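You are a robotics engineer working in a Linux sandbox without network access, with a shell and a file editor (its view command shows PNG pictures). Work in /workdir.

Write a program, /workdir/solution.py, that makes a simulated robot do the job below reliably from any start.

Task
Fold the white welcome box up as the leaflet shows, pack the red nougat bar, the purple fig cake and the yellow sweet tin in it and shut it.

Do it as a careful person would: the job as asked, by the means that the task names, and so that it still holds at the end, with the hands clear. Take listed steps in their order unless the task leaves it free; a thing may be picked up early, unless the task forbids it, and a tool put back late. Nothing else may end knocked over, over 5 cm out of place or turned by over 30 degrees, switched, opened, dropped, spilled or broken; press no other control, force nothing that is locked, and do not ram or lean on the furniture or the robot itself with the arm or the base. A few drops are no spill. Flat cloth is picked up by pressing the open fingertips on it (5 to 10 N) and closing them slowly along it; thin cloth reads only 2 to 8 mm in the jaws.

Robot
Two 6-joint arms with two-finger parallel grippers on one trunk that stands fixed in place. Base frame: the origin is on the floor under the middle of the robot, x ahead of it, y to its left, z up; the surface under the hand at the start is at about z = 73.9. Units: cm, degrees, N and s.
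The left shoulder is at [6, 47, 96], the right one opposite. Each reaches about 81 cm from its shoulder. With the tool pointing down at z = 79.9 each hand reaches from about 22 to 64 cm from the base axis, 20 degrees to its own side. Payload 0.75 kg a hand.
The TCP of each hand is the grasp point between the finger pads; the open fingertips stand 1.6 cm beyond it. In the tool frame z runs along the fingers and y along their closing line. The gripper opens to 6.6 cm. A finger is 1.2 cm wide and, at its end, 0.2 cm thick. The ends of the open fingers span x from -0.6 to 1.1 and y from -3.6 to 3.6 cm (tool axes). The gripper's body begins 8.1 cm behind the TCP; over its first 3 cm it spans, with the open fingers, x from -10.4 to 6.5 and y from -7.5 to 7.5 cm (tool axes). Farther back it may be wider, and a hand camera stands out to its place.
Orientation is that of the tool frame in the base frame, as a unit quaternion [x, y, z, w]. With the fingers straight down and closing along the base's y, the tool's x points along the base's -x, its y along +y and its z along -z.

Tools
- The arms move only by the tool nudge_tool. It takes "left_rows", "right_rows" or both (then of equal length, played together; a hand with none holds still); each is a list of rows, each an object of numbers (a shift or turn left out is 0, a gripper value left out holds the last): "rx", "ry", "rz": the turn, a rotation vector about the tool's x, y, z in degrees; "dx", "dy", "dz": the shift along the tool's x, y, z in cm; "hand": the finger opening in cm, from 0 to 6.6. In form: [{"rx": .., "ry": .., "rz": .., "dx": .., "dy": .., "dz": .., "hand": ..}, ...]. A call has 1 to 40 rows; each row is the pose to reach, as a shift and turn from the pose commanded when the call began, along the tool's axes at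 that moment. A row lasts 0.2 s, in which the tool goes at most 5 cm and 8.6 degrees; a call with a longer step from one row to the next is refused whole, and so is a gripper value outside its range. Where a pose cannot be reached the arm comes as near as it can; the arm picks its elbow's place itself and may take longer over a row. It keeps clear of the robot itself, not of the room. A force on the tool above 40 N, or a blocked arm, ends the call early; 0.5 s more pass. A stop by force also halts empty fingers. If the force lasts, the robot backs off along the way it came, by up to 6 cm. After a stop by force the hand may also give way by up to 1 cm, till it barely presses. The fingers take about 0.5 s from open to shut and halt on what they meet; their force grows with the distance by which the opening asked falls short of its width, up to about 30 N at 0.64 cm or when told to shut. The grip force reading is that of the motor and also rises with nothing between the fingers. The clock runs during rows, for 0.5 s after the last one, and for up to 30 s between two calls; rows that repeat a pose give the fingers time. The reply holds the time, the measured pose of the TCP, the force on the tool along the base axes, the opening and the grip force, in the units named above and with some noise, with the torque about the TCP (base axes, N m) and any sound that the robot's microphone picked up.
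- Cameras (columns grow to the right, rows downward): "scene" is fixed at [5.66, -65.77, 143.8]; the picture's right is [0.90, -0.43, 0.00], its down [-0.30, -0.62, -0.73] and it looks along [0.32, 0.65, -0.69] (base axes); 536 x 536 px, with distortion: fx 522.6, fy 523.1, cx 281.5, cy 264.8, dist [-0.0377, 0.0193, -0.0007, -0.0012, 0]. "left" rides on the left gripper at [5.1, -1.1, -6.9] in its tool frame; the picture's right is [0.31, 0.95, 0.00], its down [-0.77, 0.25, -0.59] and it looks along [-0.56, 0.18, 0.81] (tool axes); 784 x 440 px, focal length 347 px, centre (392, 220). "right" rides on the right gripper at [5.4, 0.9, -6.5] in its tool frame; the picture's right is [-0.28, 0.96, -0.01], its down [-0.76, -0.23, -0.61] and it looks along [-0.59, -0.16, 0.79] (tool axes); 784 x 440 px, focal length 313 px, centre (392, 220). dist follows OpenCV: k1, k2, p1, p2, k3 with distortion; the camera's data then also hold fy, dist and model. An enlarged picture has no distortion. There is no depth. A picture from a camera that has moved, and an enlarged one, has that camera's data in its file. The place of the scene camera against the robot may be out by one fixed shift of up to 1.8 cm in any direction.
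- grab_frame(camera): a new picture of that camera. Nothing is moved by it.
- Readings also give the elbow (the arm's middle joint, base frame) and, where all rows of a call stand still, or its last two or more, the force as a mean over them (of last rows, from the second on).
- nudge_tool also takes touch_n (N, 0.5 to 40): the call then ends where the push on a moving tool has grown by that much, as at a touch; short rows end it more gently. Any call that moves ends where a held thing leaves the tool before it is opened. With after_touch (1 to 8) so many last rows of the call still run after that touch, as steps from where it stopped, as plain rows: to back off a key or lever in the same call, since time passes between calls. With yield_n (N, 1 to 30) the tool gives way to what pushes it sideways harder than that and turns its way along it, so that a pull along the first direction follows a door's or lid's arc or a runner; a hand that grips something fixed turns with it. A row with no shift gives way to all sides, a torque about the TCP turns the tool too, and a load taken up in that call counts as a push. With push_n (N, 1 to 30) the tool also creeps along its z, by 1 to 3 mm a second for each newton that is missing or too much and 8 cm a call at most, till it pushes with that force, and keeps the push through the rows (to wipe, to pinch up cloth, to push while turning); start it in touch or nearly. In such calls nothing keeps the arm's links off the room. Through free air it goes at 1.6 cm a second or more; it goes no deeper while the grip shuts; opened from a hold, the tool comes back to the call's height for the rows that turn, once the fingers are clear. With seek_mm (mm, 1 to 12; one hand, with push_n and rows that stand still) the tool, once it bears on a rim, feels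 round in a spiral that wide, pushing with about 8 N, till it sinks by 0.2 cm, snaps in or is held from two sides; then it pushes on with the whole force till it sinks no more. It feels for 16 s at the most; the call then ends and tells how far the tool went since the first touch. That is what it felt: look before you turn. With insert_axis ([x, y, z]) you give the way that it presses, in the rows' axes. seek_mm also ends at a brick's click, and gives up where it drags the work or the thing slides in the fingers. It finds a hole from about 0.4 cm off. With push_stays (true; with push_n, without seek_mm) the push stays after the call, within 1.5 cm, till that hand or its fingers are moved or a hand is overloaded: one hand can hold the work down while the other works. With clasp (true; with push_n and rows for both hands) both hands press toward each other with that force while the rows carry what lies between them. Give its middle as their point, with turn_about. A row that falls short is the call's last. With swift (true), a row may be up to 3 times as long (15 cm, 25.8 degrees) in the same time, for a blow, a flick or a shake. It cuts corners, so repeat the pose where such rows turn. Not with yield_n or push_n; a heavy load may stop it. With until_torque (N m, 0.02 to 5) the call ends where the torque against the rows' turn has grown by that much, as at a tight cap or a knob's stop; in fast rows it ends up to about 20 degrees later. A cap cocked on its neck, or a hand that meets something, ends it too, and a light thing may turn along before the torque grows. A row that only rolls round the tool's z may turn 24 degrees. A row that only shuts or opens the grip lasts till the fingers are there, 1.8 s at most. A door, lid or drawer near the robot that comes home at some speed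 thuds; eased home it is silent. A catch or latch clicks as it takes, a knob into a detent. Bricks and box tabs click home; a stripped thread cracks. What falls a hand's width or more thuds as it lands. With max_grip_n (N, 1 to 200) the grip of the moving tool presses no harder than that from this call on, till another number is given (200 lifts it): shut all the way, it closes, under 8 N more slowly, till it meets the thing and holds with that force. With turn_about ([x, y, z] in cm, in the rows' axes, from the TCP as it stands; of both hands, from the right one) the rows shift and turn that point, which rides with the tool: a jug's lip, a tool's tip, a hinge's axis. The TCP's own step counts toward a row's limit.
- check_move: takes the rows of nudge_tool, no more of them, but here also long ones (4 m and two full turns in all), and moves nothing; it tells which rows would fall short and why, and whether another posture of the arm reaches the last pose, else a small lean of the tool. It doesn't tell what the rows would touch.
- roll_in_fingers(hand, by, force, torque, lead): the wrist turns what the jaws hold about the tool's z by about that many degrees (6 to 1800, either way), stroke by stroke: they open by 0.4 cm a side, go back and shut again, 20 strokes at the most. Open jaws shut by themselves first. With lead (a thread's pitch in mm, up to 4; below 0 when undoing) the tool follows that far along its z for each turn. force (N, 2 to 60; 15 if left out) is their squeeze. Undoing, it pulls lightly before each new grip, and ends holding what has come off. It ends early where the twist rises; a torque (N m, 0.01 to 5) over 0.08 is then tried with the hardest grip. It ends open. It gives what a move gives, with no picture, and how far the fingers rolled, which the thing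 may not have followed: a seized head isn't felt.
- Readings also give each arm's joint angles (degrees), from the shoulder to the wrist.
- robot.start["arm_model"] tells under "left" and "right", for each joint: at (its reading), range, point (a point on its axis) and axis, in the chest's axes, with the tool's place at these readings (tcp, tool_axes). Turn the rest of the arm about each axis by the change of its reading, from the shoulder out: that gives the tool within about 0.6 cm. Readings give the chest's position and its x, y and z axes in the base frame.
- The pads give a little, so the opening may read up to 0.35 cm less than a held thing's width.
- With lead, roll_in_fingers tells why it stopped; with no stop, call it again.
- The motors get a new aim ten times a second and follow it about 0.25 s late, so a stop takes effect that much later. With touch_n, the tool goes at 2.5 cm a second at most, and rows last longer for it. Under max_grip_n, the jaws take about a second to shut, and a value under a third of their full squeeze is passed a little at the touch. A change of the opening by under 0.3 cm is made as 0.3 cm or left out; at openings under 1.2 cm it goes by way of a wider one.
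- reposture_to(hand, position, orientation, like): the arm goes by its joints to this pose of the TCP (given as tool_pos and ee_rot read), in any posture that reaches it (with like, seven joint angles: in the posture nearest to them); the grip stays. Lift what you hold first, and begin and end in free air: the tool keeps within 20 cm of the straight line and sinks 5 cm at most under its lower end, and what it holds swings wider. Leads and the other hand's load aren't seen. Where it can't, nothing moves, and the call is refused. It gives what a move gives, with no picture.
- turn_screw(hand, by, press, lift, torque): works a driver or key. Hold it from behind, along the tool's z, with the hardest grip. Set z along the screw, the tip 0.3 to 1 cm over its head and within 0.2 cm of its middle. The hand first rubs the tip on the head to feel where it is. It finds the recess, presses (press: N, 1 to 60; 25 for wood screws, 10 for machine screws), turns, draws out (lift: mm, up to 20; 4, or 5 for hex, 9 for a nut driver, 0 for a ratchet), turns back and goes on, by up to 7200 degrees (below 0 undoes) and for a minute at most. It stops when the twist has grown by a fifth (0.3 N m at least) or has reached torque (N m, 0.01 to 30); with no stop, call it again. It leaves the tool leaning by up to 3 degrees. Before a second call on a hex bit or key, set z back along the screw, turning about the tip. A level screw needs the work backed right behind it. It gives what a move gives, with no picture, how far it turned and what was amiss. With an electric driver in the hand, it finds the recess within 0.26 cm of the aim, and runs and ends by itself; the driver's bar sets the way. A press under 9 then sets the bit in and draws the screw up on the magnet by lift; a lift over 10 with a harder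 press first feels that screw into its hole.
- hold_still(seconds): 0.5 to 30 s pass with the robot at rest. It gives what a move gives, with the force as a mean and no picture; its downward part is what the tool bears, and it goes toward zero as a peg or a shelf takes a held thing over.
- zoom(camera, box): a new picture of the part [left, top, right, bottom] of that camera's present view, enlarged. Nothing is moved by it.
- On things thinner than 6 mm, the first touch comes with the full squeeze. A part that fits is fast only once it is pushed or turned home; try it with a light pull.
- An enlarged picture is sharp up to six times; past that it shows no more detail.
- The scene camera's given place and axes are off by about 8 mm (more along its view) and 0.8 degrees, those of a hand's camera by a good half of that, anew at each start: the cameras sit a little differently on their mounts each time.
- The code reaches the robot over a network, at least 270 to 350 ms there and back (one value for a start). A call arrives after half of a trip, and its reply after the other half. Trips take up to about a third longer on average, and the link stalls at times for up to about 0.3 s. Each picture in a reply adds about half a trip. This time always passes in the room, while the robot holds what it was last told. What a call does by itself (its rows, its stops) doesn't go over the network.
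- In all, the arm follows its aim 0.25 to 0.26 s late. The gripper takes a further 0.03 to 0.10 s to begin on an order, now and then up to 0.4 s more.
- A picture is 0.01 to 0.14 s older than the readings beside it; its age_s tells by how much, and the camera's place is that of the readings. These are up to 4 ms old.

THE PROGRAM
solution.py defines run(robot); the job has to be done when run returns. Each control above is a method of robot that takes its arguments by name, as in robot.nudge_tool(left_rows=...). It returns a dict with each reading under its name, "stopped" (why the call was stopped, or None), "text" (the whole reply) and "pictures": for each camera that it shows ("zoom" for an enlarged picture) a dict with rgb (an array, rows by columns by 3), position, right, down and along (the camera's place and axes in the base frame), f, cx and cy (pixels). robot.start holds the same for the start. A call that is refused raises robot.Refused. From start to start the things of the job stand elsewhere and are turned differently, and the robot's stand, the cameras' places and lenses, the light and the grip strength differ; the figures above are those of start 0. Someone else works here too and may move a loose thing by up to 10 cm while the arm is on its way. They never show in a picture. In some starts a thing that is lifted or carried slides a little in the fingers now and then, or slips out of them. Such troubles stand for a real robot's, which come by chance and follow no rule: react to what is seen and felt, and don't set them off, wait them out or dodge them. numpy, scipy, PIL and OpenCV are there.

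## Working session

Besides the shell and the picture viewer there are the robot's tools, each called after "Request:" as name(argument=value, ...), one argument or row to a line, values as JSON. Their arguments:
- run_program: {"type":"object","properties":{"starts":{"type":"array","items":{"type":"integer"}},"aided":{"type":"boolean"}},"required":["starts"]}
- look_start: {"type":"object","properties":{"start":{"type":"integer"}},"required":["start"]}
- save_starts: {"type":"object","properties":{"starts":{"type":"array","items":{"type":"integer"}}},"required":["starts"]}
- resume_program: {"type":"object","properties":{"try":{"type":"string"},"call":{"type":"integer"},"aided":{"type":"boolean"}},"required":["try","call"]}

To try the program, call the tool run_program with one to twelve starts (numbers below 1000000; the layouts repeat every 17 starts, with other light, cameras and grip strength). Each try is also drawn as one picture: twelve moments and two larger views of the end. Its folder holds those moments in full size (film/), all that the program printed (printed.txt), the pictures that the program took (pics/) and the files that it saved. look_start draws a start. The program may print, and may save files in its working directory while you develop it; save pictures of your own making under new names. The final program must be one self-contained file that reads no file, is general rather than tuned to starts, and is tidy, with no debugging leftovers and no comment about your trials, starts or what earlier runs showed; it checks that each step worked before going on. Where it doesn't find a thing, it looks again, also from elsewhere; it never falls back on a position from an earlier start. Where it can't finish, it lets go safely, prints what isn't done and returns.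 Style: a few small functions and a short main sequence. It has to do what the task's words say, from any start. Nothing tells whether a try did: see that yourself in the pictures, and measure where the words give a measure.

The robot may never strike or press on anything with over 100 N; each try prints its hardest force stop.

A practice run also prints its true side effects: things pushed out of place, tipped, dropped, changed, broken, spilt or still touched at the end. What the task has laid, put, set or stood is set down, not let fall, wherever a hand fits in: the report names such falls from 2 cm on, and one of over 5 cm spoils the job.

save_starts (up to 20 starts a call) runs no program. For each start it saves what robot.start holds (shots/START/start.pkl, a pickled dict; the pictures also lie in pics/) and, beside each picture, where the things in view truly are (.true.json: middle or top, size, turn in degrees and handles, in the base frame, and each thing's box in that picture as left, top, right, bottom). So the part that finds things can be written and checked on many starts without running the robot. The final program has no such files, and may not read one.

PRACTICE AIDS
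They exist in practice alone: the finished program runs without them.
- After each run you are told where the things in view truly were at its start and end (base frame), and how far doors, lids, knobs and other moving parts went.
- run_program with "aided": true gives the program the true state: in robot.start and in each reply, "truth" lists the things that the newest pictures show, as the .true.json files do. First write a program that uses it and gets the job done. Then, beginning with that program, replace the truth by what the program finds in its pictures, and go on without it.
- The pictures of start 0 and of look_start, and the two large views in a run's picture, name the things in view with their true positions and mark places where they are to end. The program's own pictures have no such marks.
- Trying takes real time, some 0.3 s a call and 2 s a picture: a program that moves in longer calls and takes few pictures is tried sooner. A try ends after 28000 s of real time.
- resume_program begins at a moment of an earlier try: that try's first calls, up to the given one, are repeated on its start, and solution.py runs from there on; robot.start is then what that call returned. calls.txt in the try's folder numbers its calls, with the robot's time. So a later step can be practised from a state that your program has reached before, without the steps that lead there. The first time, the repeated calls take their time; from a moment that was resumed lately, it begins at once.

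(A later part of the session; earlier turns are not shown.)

Request:
run_program(
  starts=[8,12,3,0,2,4,9,10],
  aided=true,
)

```text
start 8: the program ran to its end; ended at 1818 s after 755 calls; force stops 0; side effects: none; picture: runs/071_start8/film.png
truly, at the start (base frame, cm): white welcome box middle [42.2, -15.2, 74.9], turned 146.0 degrees; red nougat bar middle [35.0, 7.5, 75.7], turned 68.0 degrees; white welcome box inside top [42.1, -15.3, 75.1], turned 146.0 degrees; purple fig cake middle [44.7, 17.9, 75.8], turned 172.0 degrees; yellow sweet tin middle [44.7, 10.7, 75.8], turned -64.0 degrees; white welcome box back wall middle [35.9, -24.5, 74.9], turned to -0.0 degrees (shut 90.0, open 0.0); white welcome box right side middle [33.4, -9.1, 74.9], turned to 0.0 degrees (shut 90.0, open 0.0); white welcome box left side middle [51.1, -21.2, 74.9], turned to -0.0 degrees (shut 90.0, open 0.0); white welcome box left back ear middle [44.7, -30.5, 74.9], turned to 0.0 degrees (shut 90.0, open 0.0); white welcome box lid middle [29.8, -33.3, 74.9], turned to 0.0 degrees (shut 90.0, open 0.0); white welcome box front wall middle [48.6, -5.9, 74.9], turned to -0.0 degrees (shut 90.0, open 0.0); white welcome box right lid wing middle [21.7, -28.1, 74.9], turned to 0.0 degrees (shut 90.0, open 0.0); white welcome box right front ear middle [39.7, 0.1, 74.9], turned to -0.0 degrees (shut 90.0, open 0.0); white welcome box wall top middle [50.2, -3.5, 74.9], turned to -0.0 degrees (shut 90.0, open 0.0); white welcome box left lid wing middle [37.6, -39.0, 74.9], turned to 0.0 degrees (shut 90.0, open 0.0); white welcome box left front ear middle [57.4, -11.9, 74.9], turned to -0.0 degrees (shut 90.0, open 0.0)
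truly, at the end (base frame, cm): white welcome box middle [36.7, 1.7, 74.9], turned -178.0 degrees; white welcome box wall top middle [36.3, 10.0, 80.1], turned to 87.4 degrees (shut 90.0, open 0.0); white welcome box front wall middle [36.3, 10.4, 77.5], turned to 89.4 degrees (shut 90.0, open 0.0); white welcome box inner wall middle [36.3, 9.7, 77.6], turned to 91.8 degrees (shut 90.0, open 0.0); white welcome box lid middle [36.7, 1.0, 79.7], turned to 94.6 degrees (shut 90.0, open 0.0); white welcome box right side middle [28.5, 1.4, 77.5], turned to 89.9 degrees (shut 90.0, open 0.0); white welcome box right lid wing middle [29.2, 0.9, 77.7], turned to 97.0 degrees (shut 90.0, open 0.0); white welcome box left lid wing middle [44.3, 1.6, 77.7], turned to 90.9 degrees (shut 90.0, open 0.0); white welcome box left side middle [44.8, 2.0, 77.5], turned to 89.7 degrees (shut 90.0, open 0.0); white welcome box back wall middle [37.0, -7.1, 77.5], turned to 87.7 degrees (shut 90.0, open 0.0); tennis ball middle [64.0, 20.6, 78.5], turned 125.0 degrees; blue trinket dish middle [64.0, 20.6, 75.8], turned -55.0 degrees; box leaflet middle [77.7, -19.3, 88.1], turned -96.0 degrees
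truly, parts that move: white welcome box back wall turns from 90 (shut) to 0 (open) degrees: -0 at the start, -9.7 to 90.5 on the way, 87.7 at the end; white welcome box right side turns from 90 (shut) to 0 (open) degrees: 0 at the start, -0.1 to 131.2 on the way, 89.9 at the end; white welcome box left side turns from 90 (shut) to 0 (open) degrees: -0 at the start, -0.4 to 136.5 on the way, 89.7 at the end; white welcome box left back ear turns from 90 (shut) to 0 (open) degrees: 0 at the start, -3.4 to 170.5 on the way, 89.6 at the end; white welcome box lid turns from 90 (shut) to 0 (open) degrees: 0 at the start, -6.2 to 94.7 on the way, 94.6 at the end; white welcome box front wall turns from 90 (shut) to 0 (open) degrees: -0 at the start, -0 to 90.5 on the way, 89.4 at the end; white welcome box right lid wing turns from 90 (shut) to 0 (open) degrees: 0 at the start, 0 to 172 on the way, 97 at the end; white welcome box right front ear turns from 90 (shut) to 0 (open) degrees: -0 at the start, -1.3 to 160.6 on the way, 89.6 at the end

start 12: the program ran to its end; ended at 1497 s after 679 calls; force stops 0; side effects: none; picture: runs/071_start12/film.png
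truly, at the start (base frame, cm): white welcome box middle [32.3, -22.4, 73.5], turned -161.0 degrees; red nougat bar middle [23.7, 2.5, 74.3], turned 150.0 degrees; white welcome box inside top [32.3, -22.6, 73.6], turned -161.0 degrees; purple fig cake middle [34.0, 11.5, 74.3], turned 117.0 degrees; yellow sweet tin middle [47.8, -2.0, 74.3], turned -72.0 degrees; box leaflet middle [63.9, -41.5, 86.6], turned -84.0 degrees; white welcome box left back ear middle [46.1, -29.5, 73.5], turned to 0.0 degrees (shut 90.0, open 0.0); white welcome box left lid wing middle [48.7, -40.3, 73.5], turned to 0.0 degrees (shut 90.0, open 0.0); white welcome box back wall middle [36.0, -33.1, 73.5], turned to -0.0 degrees (shut 90.0, open 0.0); white welcome box lid middle [39.4, -43.2, 73.5], turned to 0.0 degrees (shut 90.0, open 0.0); tennis ball middle [49.9, 16.0, 77.0], turned 43.0 degrees; white welcome box left side middle [42.4, -18.9, 73.5], turned to -0.0 degrees (shut 90.0, open 0.0); white welcome box inner wall middle [26.8, -6.4, 73.5], turned to -0.0 degrees (shut 90.0, open 0.0); white welcome box left front ear middle [38.7, -8.3, 73.5], turned to -0.0 degrees (shut 90.0, open 0.0); white welcome box wall top middle [27.7, -9.1, 73.5], turned to -0.0 degrees (shut 90.0, open 0.0); blue trinket dish middle [49.9, 16.0, 74.3], turned -137.0 degrees
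truly, at the end (base frame, cm): white welcome box middle [35.4, -4.0, 73.5], turned 176.0 degrees; red nougat bar middle [32.3, 32.0, 74.3], turned 180.0 degrees; white welcome box inside top [35.4, -4.1, 73.6], turned 176.0 degrees; purple fig cake middle [44.1, 30.9, 74.3], turned 149.0 degrees; white welcome box inner wall middle [36.1, 6.0, 79.6], turned to 75.4 degrees (shut 90.0, open 0.0); white welcome box wall top middle [36.3, 8.0, 77.8], turned to 16.7 degrees (shut 90.0, open 0.0); white welcome box lid middle [33.9, -25.8, 73.5], turned to 0.0 degrees (shut 90.0, open 0.0); white welcome box right front ear middle [30.4, 4.8, 76.5], turned to 87.9 degrees (shut 90.0, open 0.0); white welcome box front wall middle [36.2, 6.3, 75.5], turned to 51.7 degrees (shut 90.0, open 0.0); white welcome box right back ear middle [28.9, -12.9, 76.4], turned to 68.1 degrees (shut 90.0, open 0.0); white welcome box left back ear middle [40.7, -12.9, 76.5], turned to 84.6 degrees (shut 90.0, open 0.0); white welcome box back wall middle [34.6, -15.2, 73.5], turned to -0.0 degrees (shut 90.0, open 0.0); white welcome box left lid wing middle [43.5, -26.8, 73.5], turned to 0.8 degrees (shut 90.0, open 0.0); white welcome box right lid wing middle [24.2, -25.5, 73.5], turned to 1.0 degrees (shut 90.0, open 0.0); white welcome box left front ear middle [41.8, 4.1, 76.6], turned to 87.4 degrees (shut 90.0, open 0.0); white welcome box lid flap middle [33.2, -36.0, 73.5], turned to 0.8 degrees (shut 90.0, open 0.0)
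truly, parts that move: white welcome box left back ear turns from 90 (shut) to 0 (open) degrees: 0 at the start, -14.2 to 159 on the way, 84.6 at the end; white welcome box left lid wing turns from 90 (shut) to 0 (open) degrees: 0 at the start, 0 to 0.9 on the way, 0.8 at the end; white welcome box back wall turns from 90 (shut) to 0 (open) degrees: -0 at the start, -0.3 to 4 on the way, -0 at the end; white welcome box lid turns from 90 (shut) to 0 (open) degrees: 0 at the start, -0.1 to 5.7 on the way, 0 at the end; white welcome box left side turns from 90 (shut) to 0 (open) degrees: -0 at the start, -0.1 to 141.2 on the way, 78.7 at the end; white welcome box inner wall turns from 90 (shut) to 0 (open) degrees: -0 at the start, -0.1 to 127.7 on the way, 75.4 at the end; white welcome box left front ear turns from 90 (shut) to 0 (open) degrees: -0 at the start, -12.8 to 160.3 on the way, 87.4 at the end; white welcome box wall top turns from 90 (shut) to 0 (open) degrees: -0 at the start, -4 to 68.7 on the way, 16.7 at the end

start 3: the program ran to its end; ended at 1668 s after 665 calls; force stops 1, the hardest at 40 N; side effects: none; picture: runs/071_start3/film.png
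truly, at the start (base frame, cm): white welcome box middle [31.2, -18.4, 74.9], turned 170.0 degrees; red nougat bar middle [22.5, 12.9, 75.7], turned 67.0 degrees; white welcome box inside top [31.2, -18.6, 75.1], turned 170.0 degrees; purple fig cake middle [37.6, 10.1, 75.8], turned 109.0 degrees; yellow sweet tin middle [40.5, 21.8, 75.8], turned 32.0 degrees; tennis ball middle [50.6, 12.6, 78.5], turned 104.0 degrees; white welcome box inner wall middle [34.2, -1.7, 74.9], turned to -0.0 degrees (shut 90.0, open 0.0); white welcome box wall top middle [33.7, -4.5, 74.9], turned to -0.0 degrees (shut 90.0, open 0.0); blue trinket dish middle [50.6, 12.6, 75.8], turned -76.0 degrees; white welcome box front wall middle [33.2, -7.4, 74.9], turned to -0.0 degrees (shut 90.0, open 0.0); white welcome box right front ear middle [22.7, -5.4, 74.9], turned to -0.0 degrees (shut 90.0, open 0.0); white welcome box right side middle [20.6, -16.5, 74.9], turned to -0.0 degrees (shut 90.0, open 0.0); white welcome box left side middle [41.7, -20.3, 74.9], turned to -0.0 degrees (shut 90.0, open 0.0); white welcome box left front ear middle [43.7, -9.3, 74.9], turned to -0.0 degrees (shut 90.0, open 0.0); white welcome box back wall middle [29.2, -29.4, 74.9], turned to -0.0 degrees (shut 90.0, open 0.0); white welcome box left back ear middle [39.7, -31.3, 74.9], turned to 0.0 degrees (shut 90.0, open 0.0)
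truly, at the end (base frame, cm): white welcome box wall top middle [35.8, 9.9, 80.0], turned to 90.0 degrees (shut 90.0, open 0.0); white welcome box front wall middle [35.8, 10.2, 77.5], turned to 89.4 degrees (shut 90.0, open 0.0); white welcome box inner wall middle [35.8, 9.5, 77.5], turned to 89.2 degrees (shut 90.0, open 0.0); white welcome box lid middle [36.3, 0.8, 79.7], turned to 94.6 degrees (shut 90.0, open 0.0); white welcome box right side middle [28.1, 1.1, 77.5], turned to 90.2 degrees (shut 90.0, open 0.0); white welcome box right lid wing middle [28.9, 0.7, 77.7], turned to 97.5 degrees (shut 90.0, open 0.0); tennis ball middle [50.6, 12.6, 78.5], turned 104.0 degrees; box leaflet middle [59.2, -30.4, 88.0], turned -93.0 degrees; white welcome box left side middle [44.4, 2.0, 77.5], turned to 89.7 degrees (shut 90.0, open 0.0); white welcome box left lid wing middle [44.0, 1.5, 77.7], turned to 88.6 degrees (shut 90.0, open 0.0); blue trinket dish middle [50.6, 12.6, 75.8], turned -76.0 degrees; white welcome box back wall middle [36.7, -7.2, 77.5], turned to 87.7 degrees (shut 90.0, open 0.0)
truly, parts that move: white welcome box inner wall turns from 90 (shut) to 0 (open) degrees: -0 at the start, -0 to 109.4 on the way, 89.2 at the end; white welcome box wall top turns from 90 (shut) to 0 (open) degrees: -0 at the start, -0.1 to 98.4 on the way, 90 at the end; white welcome box front wall turns from 90 (shut) to 0 (open) degrees: -0 at the start, -0.1 to 90.5 on the way, 89.4 at the end; white welcome box right front ear turns from 90 (shut) to 0 (open) degrees: -0 at the start, -1.3 to 164.2 on the way, 89.6 at the end; white welcome box right side turns from 90 (shut) to 0 (open) degrees: -0 at the start, -0.1 to 132.2 on the way, 90.2 at the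 end; white welcome box left side turns from 90 (shut) to 0 (open) degrees: -0 at the start, -0.1 to 136.8 on the way, 89.7 at the end; white welcome box left front ear turns from 90 (shut) to 0 (open) degrees: -0 at the start, -5.9 to 164 on the way, 89.6 at the end; white welcome box back wall turns from 90 (shut) to 0 (open) degrees: -0 at the start, -8.3 to 90.5 on the way, 87.7 at the end

start 0: the program ran to its end; ended at 329 s after 146 calls; force stops 0; side effects: none; picture: runs/071_start0/film.png
truly, at the start (base frame, cm): white welcome box middle [29.3, -5.9, 74.0], turned 151.0 degrees; white welcome box inside top [29.2, -6.1, 74.2], turned 151.0 degrees; purple fig cake middle [49.8, 8.0, 74.9], turned -93.0 degrees; yellow sweet tin middle [39.7, 20.4, 74.9], turned 60.0 degrees; white welcome box left side middle [38.7, -11.1, 74.0], turned to -0.0 degrees (shut 90.0, open 0.0); white welcome box front wall middle [34.7, 3.9, 74.0], turned to -0.0 degrees (shut 90.0, open 0.0); white welcome box left front ear middle [44.1, -1.2, 74.0], turned to -0.0 degrees (shut 90.0, open 0.0); white welcome box wall top middle [36.1, 6.5, 74.0], turned to -0.0 degrees (shut 90.0, open 0.0); white welcome box back wall middle [23.9, -15.8, 74.0], turned to -0.0 degrees (shut 90.0, open 0.0); white welcome box left back ear middle [33.3, -20.9, 74.0], turned to 0.0 degrees (shut 90.0, open 0.0); tennis ball middle [57.2, 23.2, 77.6], turned 145.0 degrees; white welcome box inner wall middle [37.5, 8.9, 74.0], turned to -0.0 degrees (shut 90.0, open 0.0); blue trinket dish middle [57.2, 23.2, 74.9], turned -35.0 degrees; white welcome box lid middle [18.7, -25.1, 74.0], turned to 0.0 degrees (shut 90.0, open 0.0); white welcome box left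 lid wing middle [27.1, -30.1, 74.0], turned to 0.0 degrees (shut 90.0, open 0.0); box leaflet middle [64.1, -22.2, 87.2], turned -98.0 degrees
truly, at the end (base frame, cm): white welcome box middle [24.2, -6.9, 74.0], turned 146.0 degrees; red nougat bar middle [33.3, 34.6, 74.8], turned -46.0 degrees; white welcome box inside top [24.1, -7.0, 74.2], turned 146.0 degrees; purple fig cake middle [44.0, 30.7, 74.9], turned -90.0 degrees; yellow sweet tin middle [39.1, 38.5, 74.9], turned 89.0 degrees; white welcome box inner wall middle [33.8, 7.1, 74.0], turned to -0.0 degrees (shut 90.0, open 0.0); white welcome box wall top middle [32.2, 4.8, 74.0], turned to 0.0 degrees (shut 90.0, open 0.0); white welcome box front wall middle [30.6, 2.4, 74.0], turned to -0.0 degrees (shut 90.0, open 0.0); white welcome box right front ear middle [21.8, 8.5, 74.0], turned to 0.0 degrees (shut 90.0, open 0.0); white welcome box left back ear middle [26.7, -22.1, 74.0], turned to 0.0 degrees (shut 90.0, open 0.0); white welcome box left lid wing middle [19.6, -30.7, 74.0], turned to 0.0 degrees (shut 90.0, open 0.0); white welcome box left front ear middle [39.4, -3.7, 74.0], turned to 0.0 degrees (shut 90.0, open 0.0); white welcome box left side middle [33.1, -12.9, 74.0], turned to 0.0 degrees (shut 90.0, open 0.0); white welcome box right side middle [15.4, -0.8, 74.0], turned to 0.0 degrees (shut 90.0, open 0.0); white welcome box back wall middle [17.9, -16.1, 74.0], turned to -0.0 degrees (shut 90.0, open 0.0); white welcome box lid middle [11.8, -25.0, 74.0], turned to 0.0 degrees (shut 90.0, open 0.0)
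truly, parts that move: white welcome box left side turns from 90 (shut) to 0 (open) degrees: -0 at the start, -0 to -0 on the way, 0 at the end; white welcome box front wall turns from 90 (shut) to 0 (open) degrees: -0 at the start, -0 to -0 on the way, -0 at the end; white welcome box left front ear turns from 90 (shut) to 0 (open) degrees: -0 at the start, -0 to -0 on the way, 0 at the end; white welcome box wall top turns from 90 (shut) to 0 (open) degrees: -0 at the start, -0 to -0 on the way, 0 at the end; white welcome box back wall turns from 90 (shut) to 0 (open) degrees: -0 at the start, -0 to -0 on the way, -0 at the end; white welcome box left back ear turns from 90 (shut) to 0 (open) degrees: 0 at the start, 0 to 0 on the way, 0 at the end; white welcome box inner wall turns from 90 (shut) to 0 (open) degrees: -0 at the start, -0 to -0 on the way, -0 at the end; white welcome box lid turns from 90 (shut) to 0 (open) degrees: 0 at the start, 0 to 0 on the way, 0 at the end

start 2: the program ran to its end; ended at 1713 s after 711 calls; force stops 0; side effects: none; picture: runs/071_start2/film.png
truly, at the start (base frame, cm): white welcome box middle [43.4, -11.7, 73.8], turned 155.0 degrees; red nougat bar middle [33.3, 12.5, 74.6], turned -111.0 degrees; white welcome box inside top [43.3, -11.8, 74.0], turned 155.0 degrees; purple fig cake middle [47.6, 21.5, 74.7], turned 66.0 degrees; yellow sweet tin middle [40.0, 11.4, 74.7], turned 51.0 degrees; white welcome box right back ear middle [29.0, -17.3, 73.8], turned to 0.0 degrees (shut 90.0, open 0.0); white welcome box right side middle [33.7, -7.2, 73.8], turned to -0.0 degrees (shut 90.0, open 0.0); white welcome box back wall middle [38.7, -21.8, 73.8], turned to -0.0 degrees (shut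 90.0, open 0.0); white welcome box right lid wing middle [25.3, -27.8, 73.8], turned to 0.0 degrees (shut 90.0, open 0.0); white welcome box right front ear middle [38.4, 3.1, 73.8], turned to -0.0 degrees (shut 90.0, open 0.0); white welcome box lid middle [34.2, -31.6, 73.8], turned to 0.0 degrees (shut 90.0, open 0.0); white welcome box front wall middle [48.1, -1.5, 73.8], turned to -0.0 degrees (shut 90.0, open 0.0); white welcome box left back ear middle [48.4, -26.3, 73.8], turned to 0.0 degrees (shut 90.0, open 0.0); white welcome box left side middle [53.1, -16.1, 73.8], turned to -0.0 degrees (shut 90.0, open 0.0); white welcome box wall top middle [49.3, 1.2, 73.8], turned to -0.0 degrees (shut 90.0, open 0.0); white welcome box left lid wing middle [42.8, -35.9, 73.8], turned to 0.0 degrees (shut 90.0, open 0.0)
truly, at the end (base frame, cm): white welcome box wall top middle [37.1, 10.4, 78.9], turned to 87.4 degrees (shut 90.0, open 0.0); white welcome box front wall middle [37.1, 10.7, 76.4], turned to 89.4 degrees (shut 90.0, open 0.0); white welcome box inner wall middle [37.2, 10.0, 76.4], turned to 91.8 degrees (shut 90.0, open 0.0); white welcome box lid middle [37.3, 1.3, 78.6], turned to 94.6 degrees (shut 90.0, open 0.0); white welcome box right side middle [29.1, 1.9, 76.4], turned to 89.6 degrees (shut 90.0, open 0.0); white welcome box right lid wing middle [29.8, 1.4, 76.6], turned to 96.6 degrees (shut 90.0, open 0.0); white welcome box left lid wing middle [45.0, 1.7, 76.6], turned to 90.9 degrees (shut 90.0, open 0.0); white welcome box left side middle [45.5, 2.2, 76.4], turned to 89.7 degrees (shut 90.0, open 0.0); white welcome box back wall middle [37.4, -6.7, 76.4], turned to 87.7 degrees (shut 90.0, open 0.0); tennis ball middle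 [65.9, 9.4, 77.4], turned 84.0 degrees; blue trinket dish middle [65.9, 9.4, 74.7], turned -96.0 degrees; box leaflet middle [79.1, -19.2, 86.9], turned -82.0 degrees
truly, parts that move: white welcome box right back ear turns from 90 (shut) to 0 (open) degrees: 0 at the start, -0.2 to 164.7 on the way, 89.5 at the end; white welcome box right side turns from 90 (shut) to 0 (open) degrees: -0 at the start, -0.3 to 132.3 on the way, 89.6 at the end; white welcome box back wall turns from 90 (shut) to 0 (open) degrees: -0 at the start, -10 to 90.5 on the way, 87.7 at the end; white welcome box right lid wing turns from 90 (shut) to 0 (open) degrees: 0 at the start, 0 to 172 on the way, 96.6 at the end; white welcome box right front ear turns from 90 (shut) to 0 (open) degrees: -0 at the start, -1.3 to 160.1 on the way, 89.6 at the end; white welcome box lid turns from 90 (shut) to 0 (open) degrees: 0 at the start, -6.4 to 94.6 on the way, 94.6 at the end; white welcome box front wall turns from 90 (shut) to 0 (open) degrees: -0 at the start, -0.5 to 90.6 on the way, 89.4 at the end; white welcome box left back ear turns from 90 (shut) to 0 (open) degrees: 0 at the start, -4 to 164.5 on the way, 89.6 at the end

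start 4: the program ran to its end; ended at 1770 s after 746 calls; force stops 1, the hardest at 40 N; side effects: none; picture: runs/071_start4/film.png
truly, at the start (base frame, cm): white welcome box middle [36.8, -10.9, 73.6], turned -161.0 degrees; red nougat bar middle [28.2, 13.5, 74.4], turned -113.0 degrees; white welcome box inside top [36.8, -11.1, 73.7], turned -161.0 degrees; purple fig cake middle [42.7, 16.3, 74.4], turned 82.0 degrees; yellow sweet tin middle [43.0, 25.1, 74.4], turned -114.0 degrees; white welcome box inner wall middle [31.3, 5.1, 73.6], turned to -0.0 degrees (shut 90.0, open 0.0); white welcome box wall top middle [32.2, 2.4, 73.6], turned to -0.0 degrees (shut 90.0, open 0.0); white welcome box front wall middle [33.1, -0.3, 73.6], turned to -0.0 degrees (shut 90.0, open 0.0); white welcome box right side middle [26.6, -14.4, 73.6], turned to -0.0 degrees (shut 90.0, open 0.0); white welcome box left front ear middle [43.2, 3.2, 73.6], turned to -0.0 degrees (shut 90.0, open 0.0); white welcome box back wall middle [40.4, -21.6, 73.6], turned to -0.0 degrees (shut 90.0, open 0.0); white welcome box right back ear middle [30.2, -25.0, 73.6], turned to 0.0 degrees (shut 90.0, open 0.0); white welcome box right front ear middle [23.0, -3.8, 73.6], turned to -0.0 degrees (shut 90.0, open 0.0); white welcome box left side middle [46.9, -7.5, 73.6], turned to -0.0 degrees (shut 90.0, open 0.0); white welcome box left back ear middle [50.5, -18.1, 73.6], turned to 0.0 degrees (shut 90.0, open 0.0); white welcome box lid middle [43.8, -31.7, 73.6], turned to 0.0 degrees (shut 90.0, open 0.0)
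truly, at the end (base frame, cm): white welcome box middle [37.0, 0.9, 73.6], turned -177.0 degrees; white welcome box wall top middle [36.6, 9.2, 78.7], turned to 83.9 degrees (shut 90.0, open 0.0); white welcome box front wall middle [36.6, 9.6, 76.1], turned to 89.5 degrees (shut 90.0, open 0.0); white welcome box inner wall middle [36.7, 8.9, 76.2], turned to 95.3 degrees (shut 90.0, open 0.0); white welcome box lid middle [37.1, 0.2, 78.3], turned to 94.6 degrees (shut 90.0, open 0.0); white welcome box right side middle [28.9, 0.5, 76.1], turned to 89.7 degrees (shut 90.0, open 0.0); white welcome box right lid wing middle [29.6, 0.1, 76.4], turned to 96.8 degrees (shut 90.0, open 0.0); white welcome box left lid wing middle [44.7, 0.8, 76.3], turned to 89.6 degrees (shut 90.0, open 0.0); white welcome box left side middle [45.2, 1.3, 76.1], turned to 89.7 degrees (shut 90.0, open 0.0); white welcome box back wall middle [37.4, -7.9, 76.1], turned to 87.7 degrees (shut 90.0, open 0.0); tennis ball middle [66.3, 24.0, 77.1], turned 59.0 degrees; blue trinket dish middle [66.3, 24.0, 74.4], turned -121.0 degrees; box leaflet middle [74.2, -10.8, 86.7], turned -100.0 degrees
truly, parts that move: white welcome box inner wall turns from 90 (shut) to 0 (open) degrees: -0 at the start, -0 to 110.7 on the way, 95.3 at the end; white welcome box wall top turns from 90 (shut) to 0 (open) degrees: -0 at the start, -0.1 to 97.9 on the way, 83.9 at the end; white welcome box front wall turns from 90 (shut) to 0 (open) degrees: -0 at the start, -0 to 90.8 on the way, 89.5 at the end; white welcome box right side turns from 90 (shut) to 0 (open) degrees: -0 at the start, -2.7 to 134.6 on the way, 89.7 at the end; white welcome box left front ear turns from 90 (shut) to 0 (open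) degrees: -0 at the start, -14.6 to 166.9 on the way, 89.6 at the end; white welcome box back wall turns from 90 (shut) to 0 (open) degrees: -0 at the start, -9.9 to 90.5 on the way, 87.7 at the end; white welcome box right back ear turns from 90 (shut) to 0 (open) degrees: 0 at the start, -0.2 to 151.8 on the way, 89.6 at the end; white welcome box right front ear turns from 90 (shut) to 0 (open) degrees: -0 at the start, -1.1 to 165.1 on the way, 89.6 at the end

start 9: the program ran to its end; ended at 1668 s after 692 calls; force stops 1, the hardest at 40 N; side effects: none; picture: runs/071_start9/film.png
truly, at the start (base frame, cm): white welcome box middle [38.2, -10.7, 74.1], turned -153.0 degrees; red nougat bar middle [28.1, 28.4, 74.9], turned -92.0 degrees; white welcome box inside top [38.3, -10.8, 74.3], turned -153.0 degrees; purple fig cake middle [33.6, 17.0, 75.0], turned -64.0 degrees; yellow sweet tin middle [55.9, 16.6, 75.0], turned 165.0 degrees; white welcome box front wall middle [33.0, -0.7, 74.1], turned to -0.0 degrees (shut 90.0, open 0.0); white welcome box wall top middle [31.7, 1.8, 74.1], turned to -0.0 degrees (shut 90.0, open 0.0); white welcome box inner wall middle [30.4, 4.4, 74.1], turned to -0.0 degrees (shut 90.0, open 0.0); white welcome box right front ear middle [23.5, -5.6, 74.1], turned to -0.0 degrees (shut 90.0, open 0.0); white welcome box right side middle [28.7, -15.6, 74.1], turned to -0.0 degrees (shut 90.0, open 0.0); white welcome box left front ear middle [42.5, 4.2, 74.1], turned to -0.0 degrees (shut 90.0, open 0.0); white welcome box left side middle [47.7, -5.7, 74.1], turned to -0.0 degrees (shut 90.0, open 0.0); tennis ball middle [53.4, 31.9, 77.7], turned 104.0 degrees; white welcome box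 back wall middle [43.4, -20.6, 74.1], turned to -0.0 degrees (shut 90.0, open 0.0); white welcome box right back ear middle [33.9, -25.5, 74.1], turned to 0.0 degrees (shut 90.0, open 0.0); white welcome box left back ear middle [52.8, -15.6, 74.1], turned to 0.0 degrees (shut 90.0, open 0.0)
truly, at the end (base frame, cm): white welcome box middle [37.0, 1.3, 74.1], turned -179.0 degrees; white welcome box wall top middle [36.8, 9.7, 79.3], turned to 82.8 degrees (shut 90.0, open 0.0); white welcome box front wall middle [36.8, 10.0, 76.7], turned to 89.5 degrees (shut 90.0, open 0.0); white welcome box inner wall middle [36.8, 9.3, 76.8], turned to 96.3 degrees (shut 90.0, open 0.0); white welcome box lid middle [37.0, 0.6, 78.9], turned to 94.6 degrees (shut 90.0, open 0.0); white welcome box right side middle [28.8, 1.1, 76.7], turned to 90.4 degrees (shut 90.0, open 0.0); white welcome box right lid wing middle [29.5, 0.7, 76.9], turned to 96.8 degrees (shut 90.0, open 0.0); white welcome box left side middle [45.1, 1.5, 76.7], turned to 90.2 degrees (shut 90.0, open 0.0); tennis ball middle [53.4, 31.9, 77.7], turned 104.0 degrees; blue trinket dish middle [53.4, 31.9, 75.0], turned -76.0 degrees; white welcome box back wall middle [37.2, -7.4, 76.7], turned to 87.7 degrees (shut 90.0, open 0.0)
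truly, parts that move: white welcome box front wall turns from 90 (shut) to 0 (open) degrees: -0 at the start, -0.1 to 90.6 on the way, 89.5 at the end; white welcome box wall top turns from 90 (shut) to 0 (open) degrees: -0 at the start, -0.1 to 89.6 on the way, 82.8 at the end; white welcome box inner wall turns from 90 (shut) to 0 (open) degrees: -0 at the start, -0.1 to 111.8 on the way, 96.3 at the end; white welcome box right front ear turns from 90 (shut) to 0 (open) degrees: -0 at the start, -0.7 to 162.7 on the way, 89.6 at the end; white welcome box right side turns from 90 (shut) to 0 (open) degrees: -0 at the start, -0.1 to 130.9 on the way, 90.4 at the end; white welcome box left front ear turns from 90 (shut) to 0 (open) degrees: -0 at the start, -6.2 to 162.3 on the way, 89.6 at the end; white welcome box left side turns from 90 (shut) to 0 (open) degrees: -0 at the start, -0.2 to 137.6 on the way, 90.2 at the end; white welcome box back wall turns from 90 (shut) to 0 (open) degrees: -0 at the start, -9.4 to 90.5 on the way, 87.7 at the end

start 10: the program ran to its end; ended at 1584 s after 694 calls; force stops 2, the hardest at 40 N; side effects: none; picture: runs/071_start10/film.png
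truly, at the start (base frame, cm): white welcome box middle [46.7, -20.4, 73.2], turned -174.0 degrees; red nougat bar middle [31.2, 22.2, 74.0], turned 84.0 degrees; white welcome box inside top [46.7, -20.5, 73.4], turned -174.0 degrees; purple fig cake middle [36.8, 7.0, 74.1], turned 56.0 degrees; yellow sweet tin middle [47.2, 4.3, 74.1], turned 115.0 degrees; white welcome box right side middle [36.0, -21.5, 73.2], turned to -0.0 degrees (shut 90.0, open 0.0); white welcome box right front ear middle [34.9, -10.3, 73.2], turned to -0.0 degrees (shut 90.0, open 0.0); white welcome box right back ear middle [37.2, -32.6, 73.2], turned to 0.0 degrees (shut 90.0, open 0.0); white welcome box front wall middle [45.6, -9.2, 73.2], turned to -0.0 degrees (shut 90.0, open 0.0); white welcome box wall top middle [45.3, -6.3, 73.2], turned to -0.0 degrees (shut 90.0, open 0.0); white welcome box back wall middle [47.9, -31.5, 73.2], turned to -0.0 degrees (shut 90.0, open 0.0); tennis ball middle [55.6, 26.6, 76.8], turned 52.0 degrees; white welcome box inner wall middle [45.0, -3.5, 73.2], turned to -0.0 degrees (shut 90.0, open 0.0); white welcome box left side middle [57.4, -19.3, 73.2], turned to -0.0 degrees (shut 90.0, open 0.0); blue trinket dish middle [55.6, 26.6, 74.1], turned -128.0 degrees; white welcome box left front ear middle [56.2, -8.1, 73.2], turned to -0.0 degrees (shut 90.0, open 0.0)
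truly, at the end (base frame, cm): white welcome box middle [33.9, -4.7, 73.2], turned 168.0 degrees; red nougat bar middle [32.1, 35.1, 74.0], turned 90.0 degrees; white welcome box inside top [33.8, -4.8, 73.4], turned 168.0 degrees; purple fig cake middle [40.1, 31.2, 74.1], turned 91.0 degrees; yellow sweet tin middle [39.3, 40.8, 74.1], turned 144.0 degrees; white welcome box inner wall middle [36.0, 4.9, 79.2], turned to 76.3 degrees (shut 90.0, open 0.0); white welcome box wall top middle [36.4, 7.0, 77.6], turned to 21.6 degrees (shut 90.0, open 0.0); white welcome box left back ear middle [37.8, -15.3, 76.3], turned to 64.7 degrees (shut 90.0, open 0.0); white welcome box right front ear middle [30.1, 4.7, 76.2], turned to 89.1 degrees (shut 90.0, open 0.0); white welcome box lid middle [29.1, -26.1, 73.2], turned to 0.0 degrees (shut 90.0, open 0.0); white welcome box left lid wing middle [38.5, -28.5, 73.3], turned to 0.5 degrees (shut 90.0, open 0.0); white welcome box front wall middle [36.1, 5.3, 75.3], turned to 51.7 degrees (shut 90.0, open 0.0); white welcome box back wall middle [31.4, -15.6, 73.2], turned to -0.0 degrees (shut 90.0, open 0.0); white welcome box right back ear middle [26.2, -12.3, 76.2], turned to 74.2 degrees (shut 90.0, open 0.0); white welcome box left front ear middle [41.3, 2.3, 76.3], turned to 88.6 degrees (shut 90.0, open 0.0); white welcome box lid flap middle [26.9, -36.1, 73.3], turned to 0.9 degrees (shut 90.0, open 0.0)
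truly, parts that move: white welcome box right side turns from 90 (shut) to 0 (open) degrees: -0 at the start, -0.1 to 146.9 on the way, 80.3 at the end; white welcome box right front ear turns from 90 (shut) to 0 (open) degrees: -0 at the start, -22.1 to 162.8 on the way, 89.1 at the end; white welcome box right back ear turns from 90 (shut) to 0 (open) degrees: 0 at the start, -23.6 to 159.8 on the way, 74.2 at the end; white welcome box front wall turns from 90 (shut) to 0 (open) degrees: -0 at the start, -0.2 to 90.6 on the way, 51.7 at the end; white welcome box wall top turns from 90 (shut) to 0 (open) degrees: -0 at the start, -0.1 to 69.7 on the way, 21.6 at the end; white welcome box back wall turns from 90 (shut) to 0 (open) degrees: -0 at the start, -11.4 to 4.5 on the way, -0 at the end; white welcome box inner wall turns from 90 (shut) to 0 (open) degrees: -0 at the start, -0 to 129.8 on the way, 76.3 at the end; white welcome box left side turns from 90 (shut) to 0 (open) degrees: -0 at the start, -1.1 to 141.5 on the way, 78.5 at the end
```

```bash
cd /workdir && ls runs | tail -30 && wc -l src/*.py
```

```text
060_start11
061_start11
062_start11
063_start0
063_start1
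063_start10
063_start12
063_start3
063_start8
064_start12
065_start12
066_start12
067_start1
067_start5
067_start8
068_start1
069_start1
069_start12
069_start3
069_start5
069_start8
070_start1
071_start0
071_start10
071_start12
071_start2
071_start3
071_start4
071_start8
071_start9
   89 src/a_geom.py
  250 src/b_arm.py
  112 src/c_box.py
  154 src/d_see.py
  158 src/e_track.py
  496 src/f_fold.py
  134 src/g_sweets.py
  124 src/h_main.py
 1517 total
```

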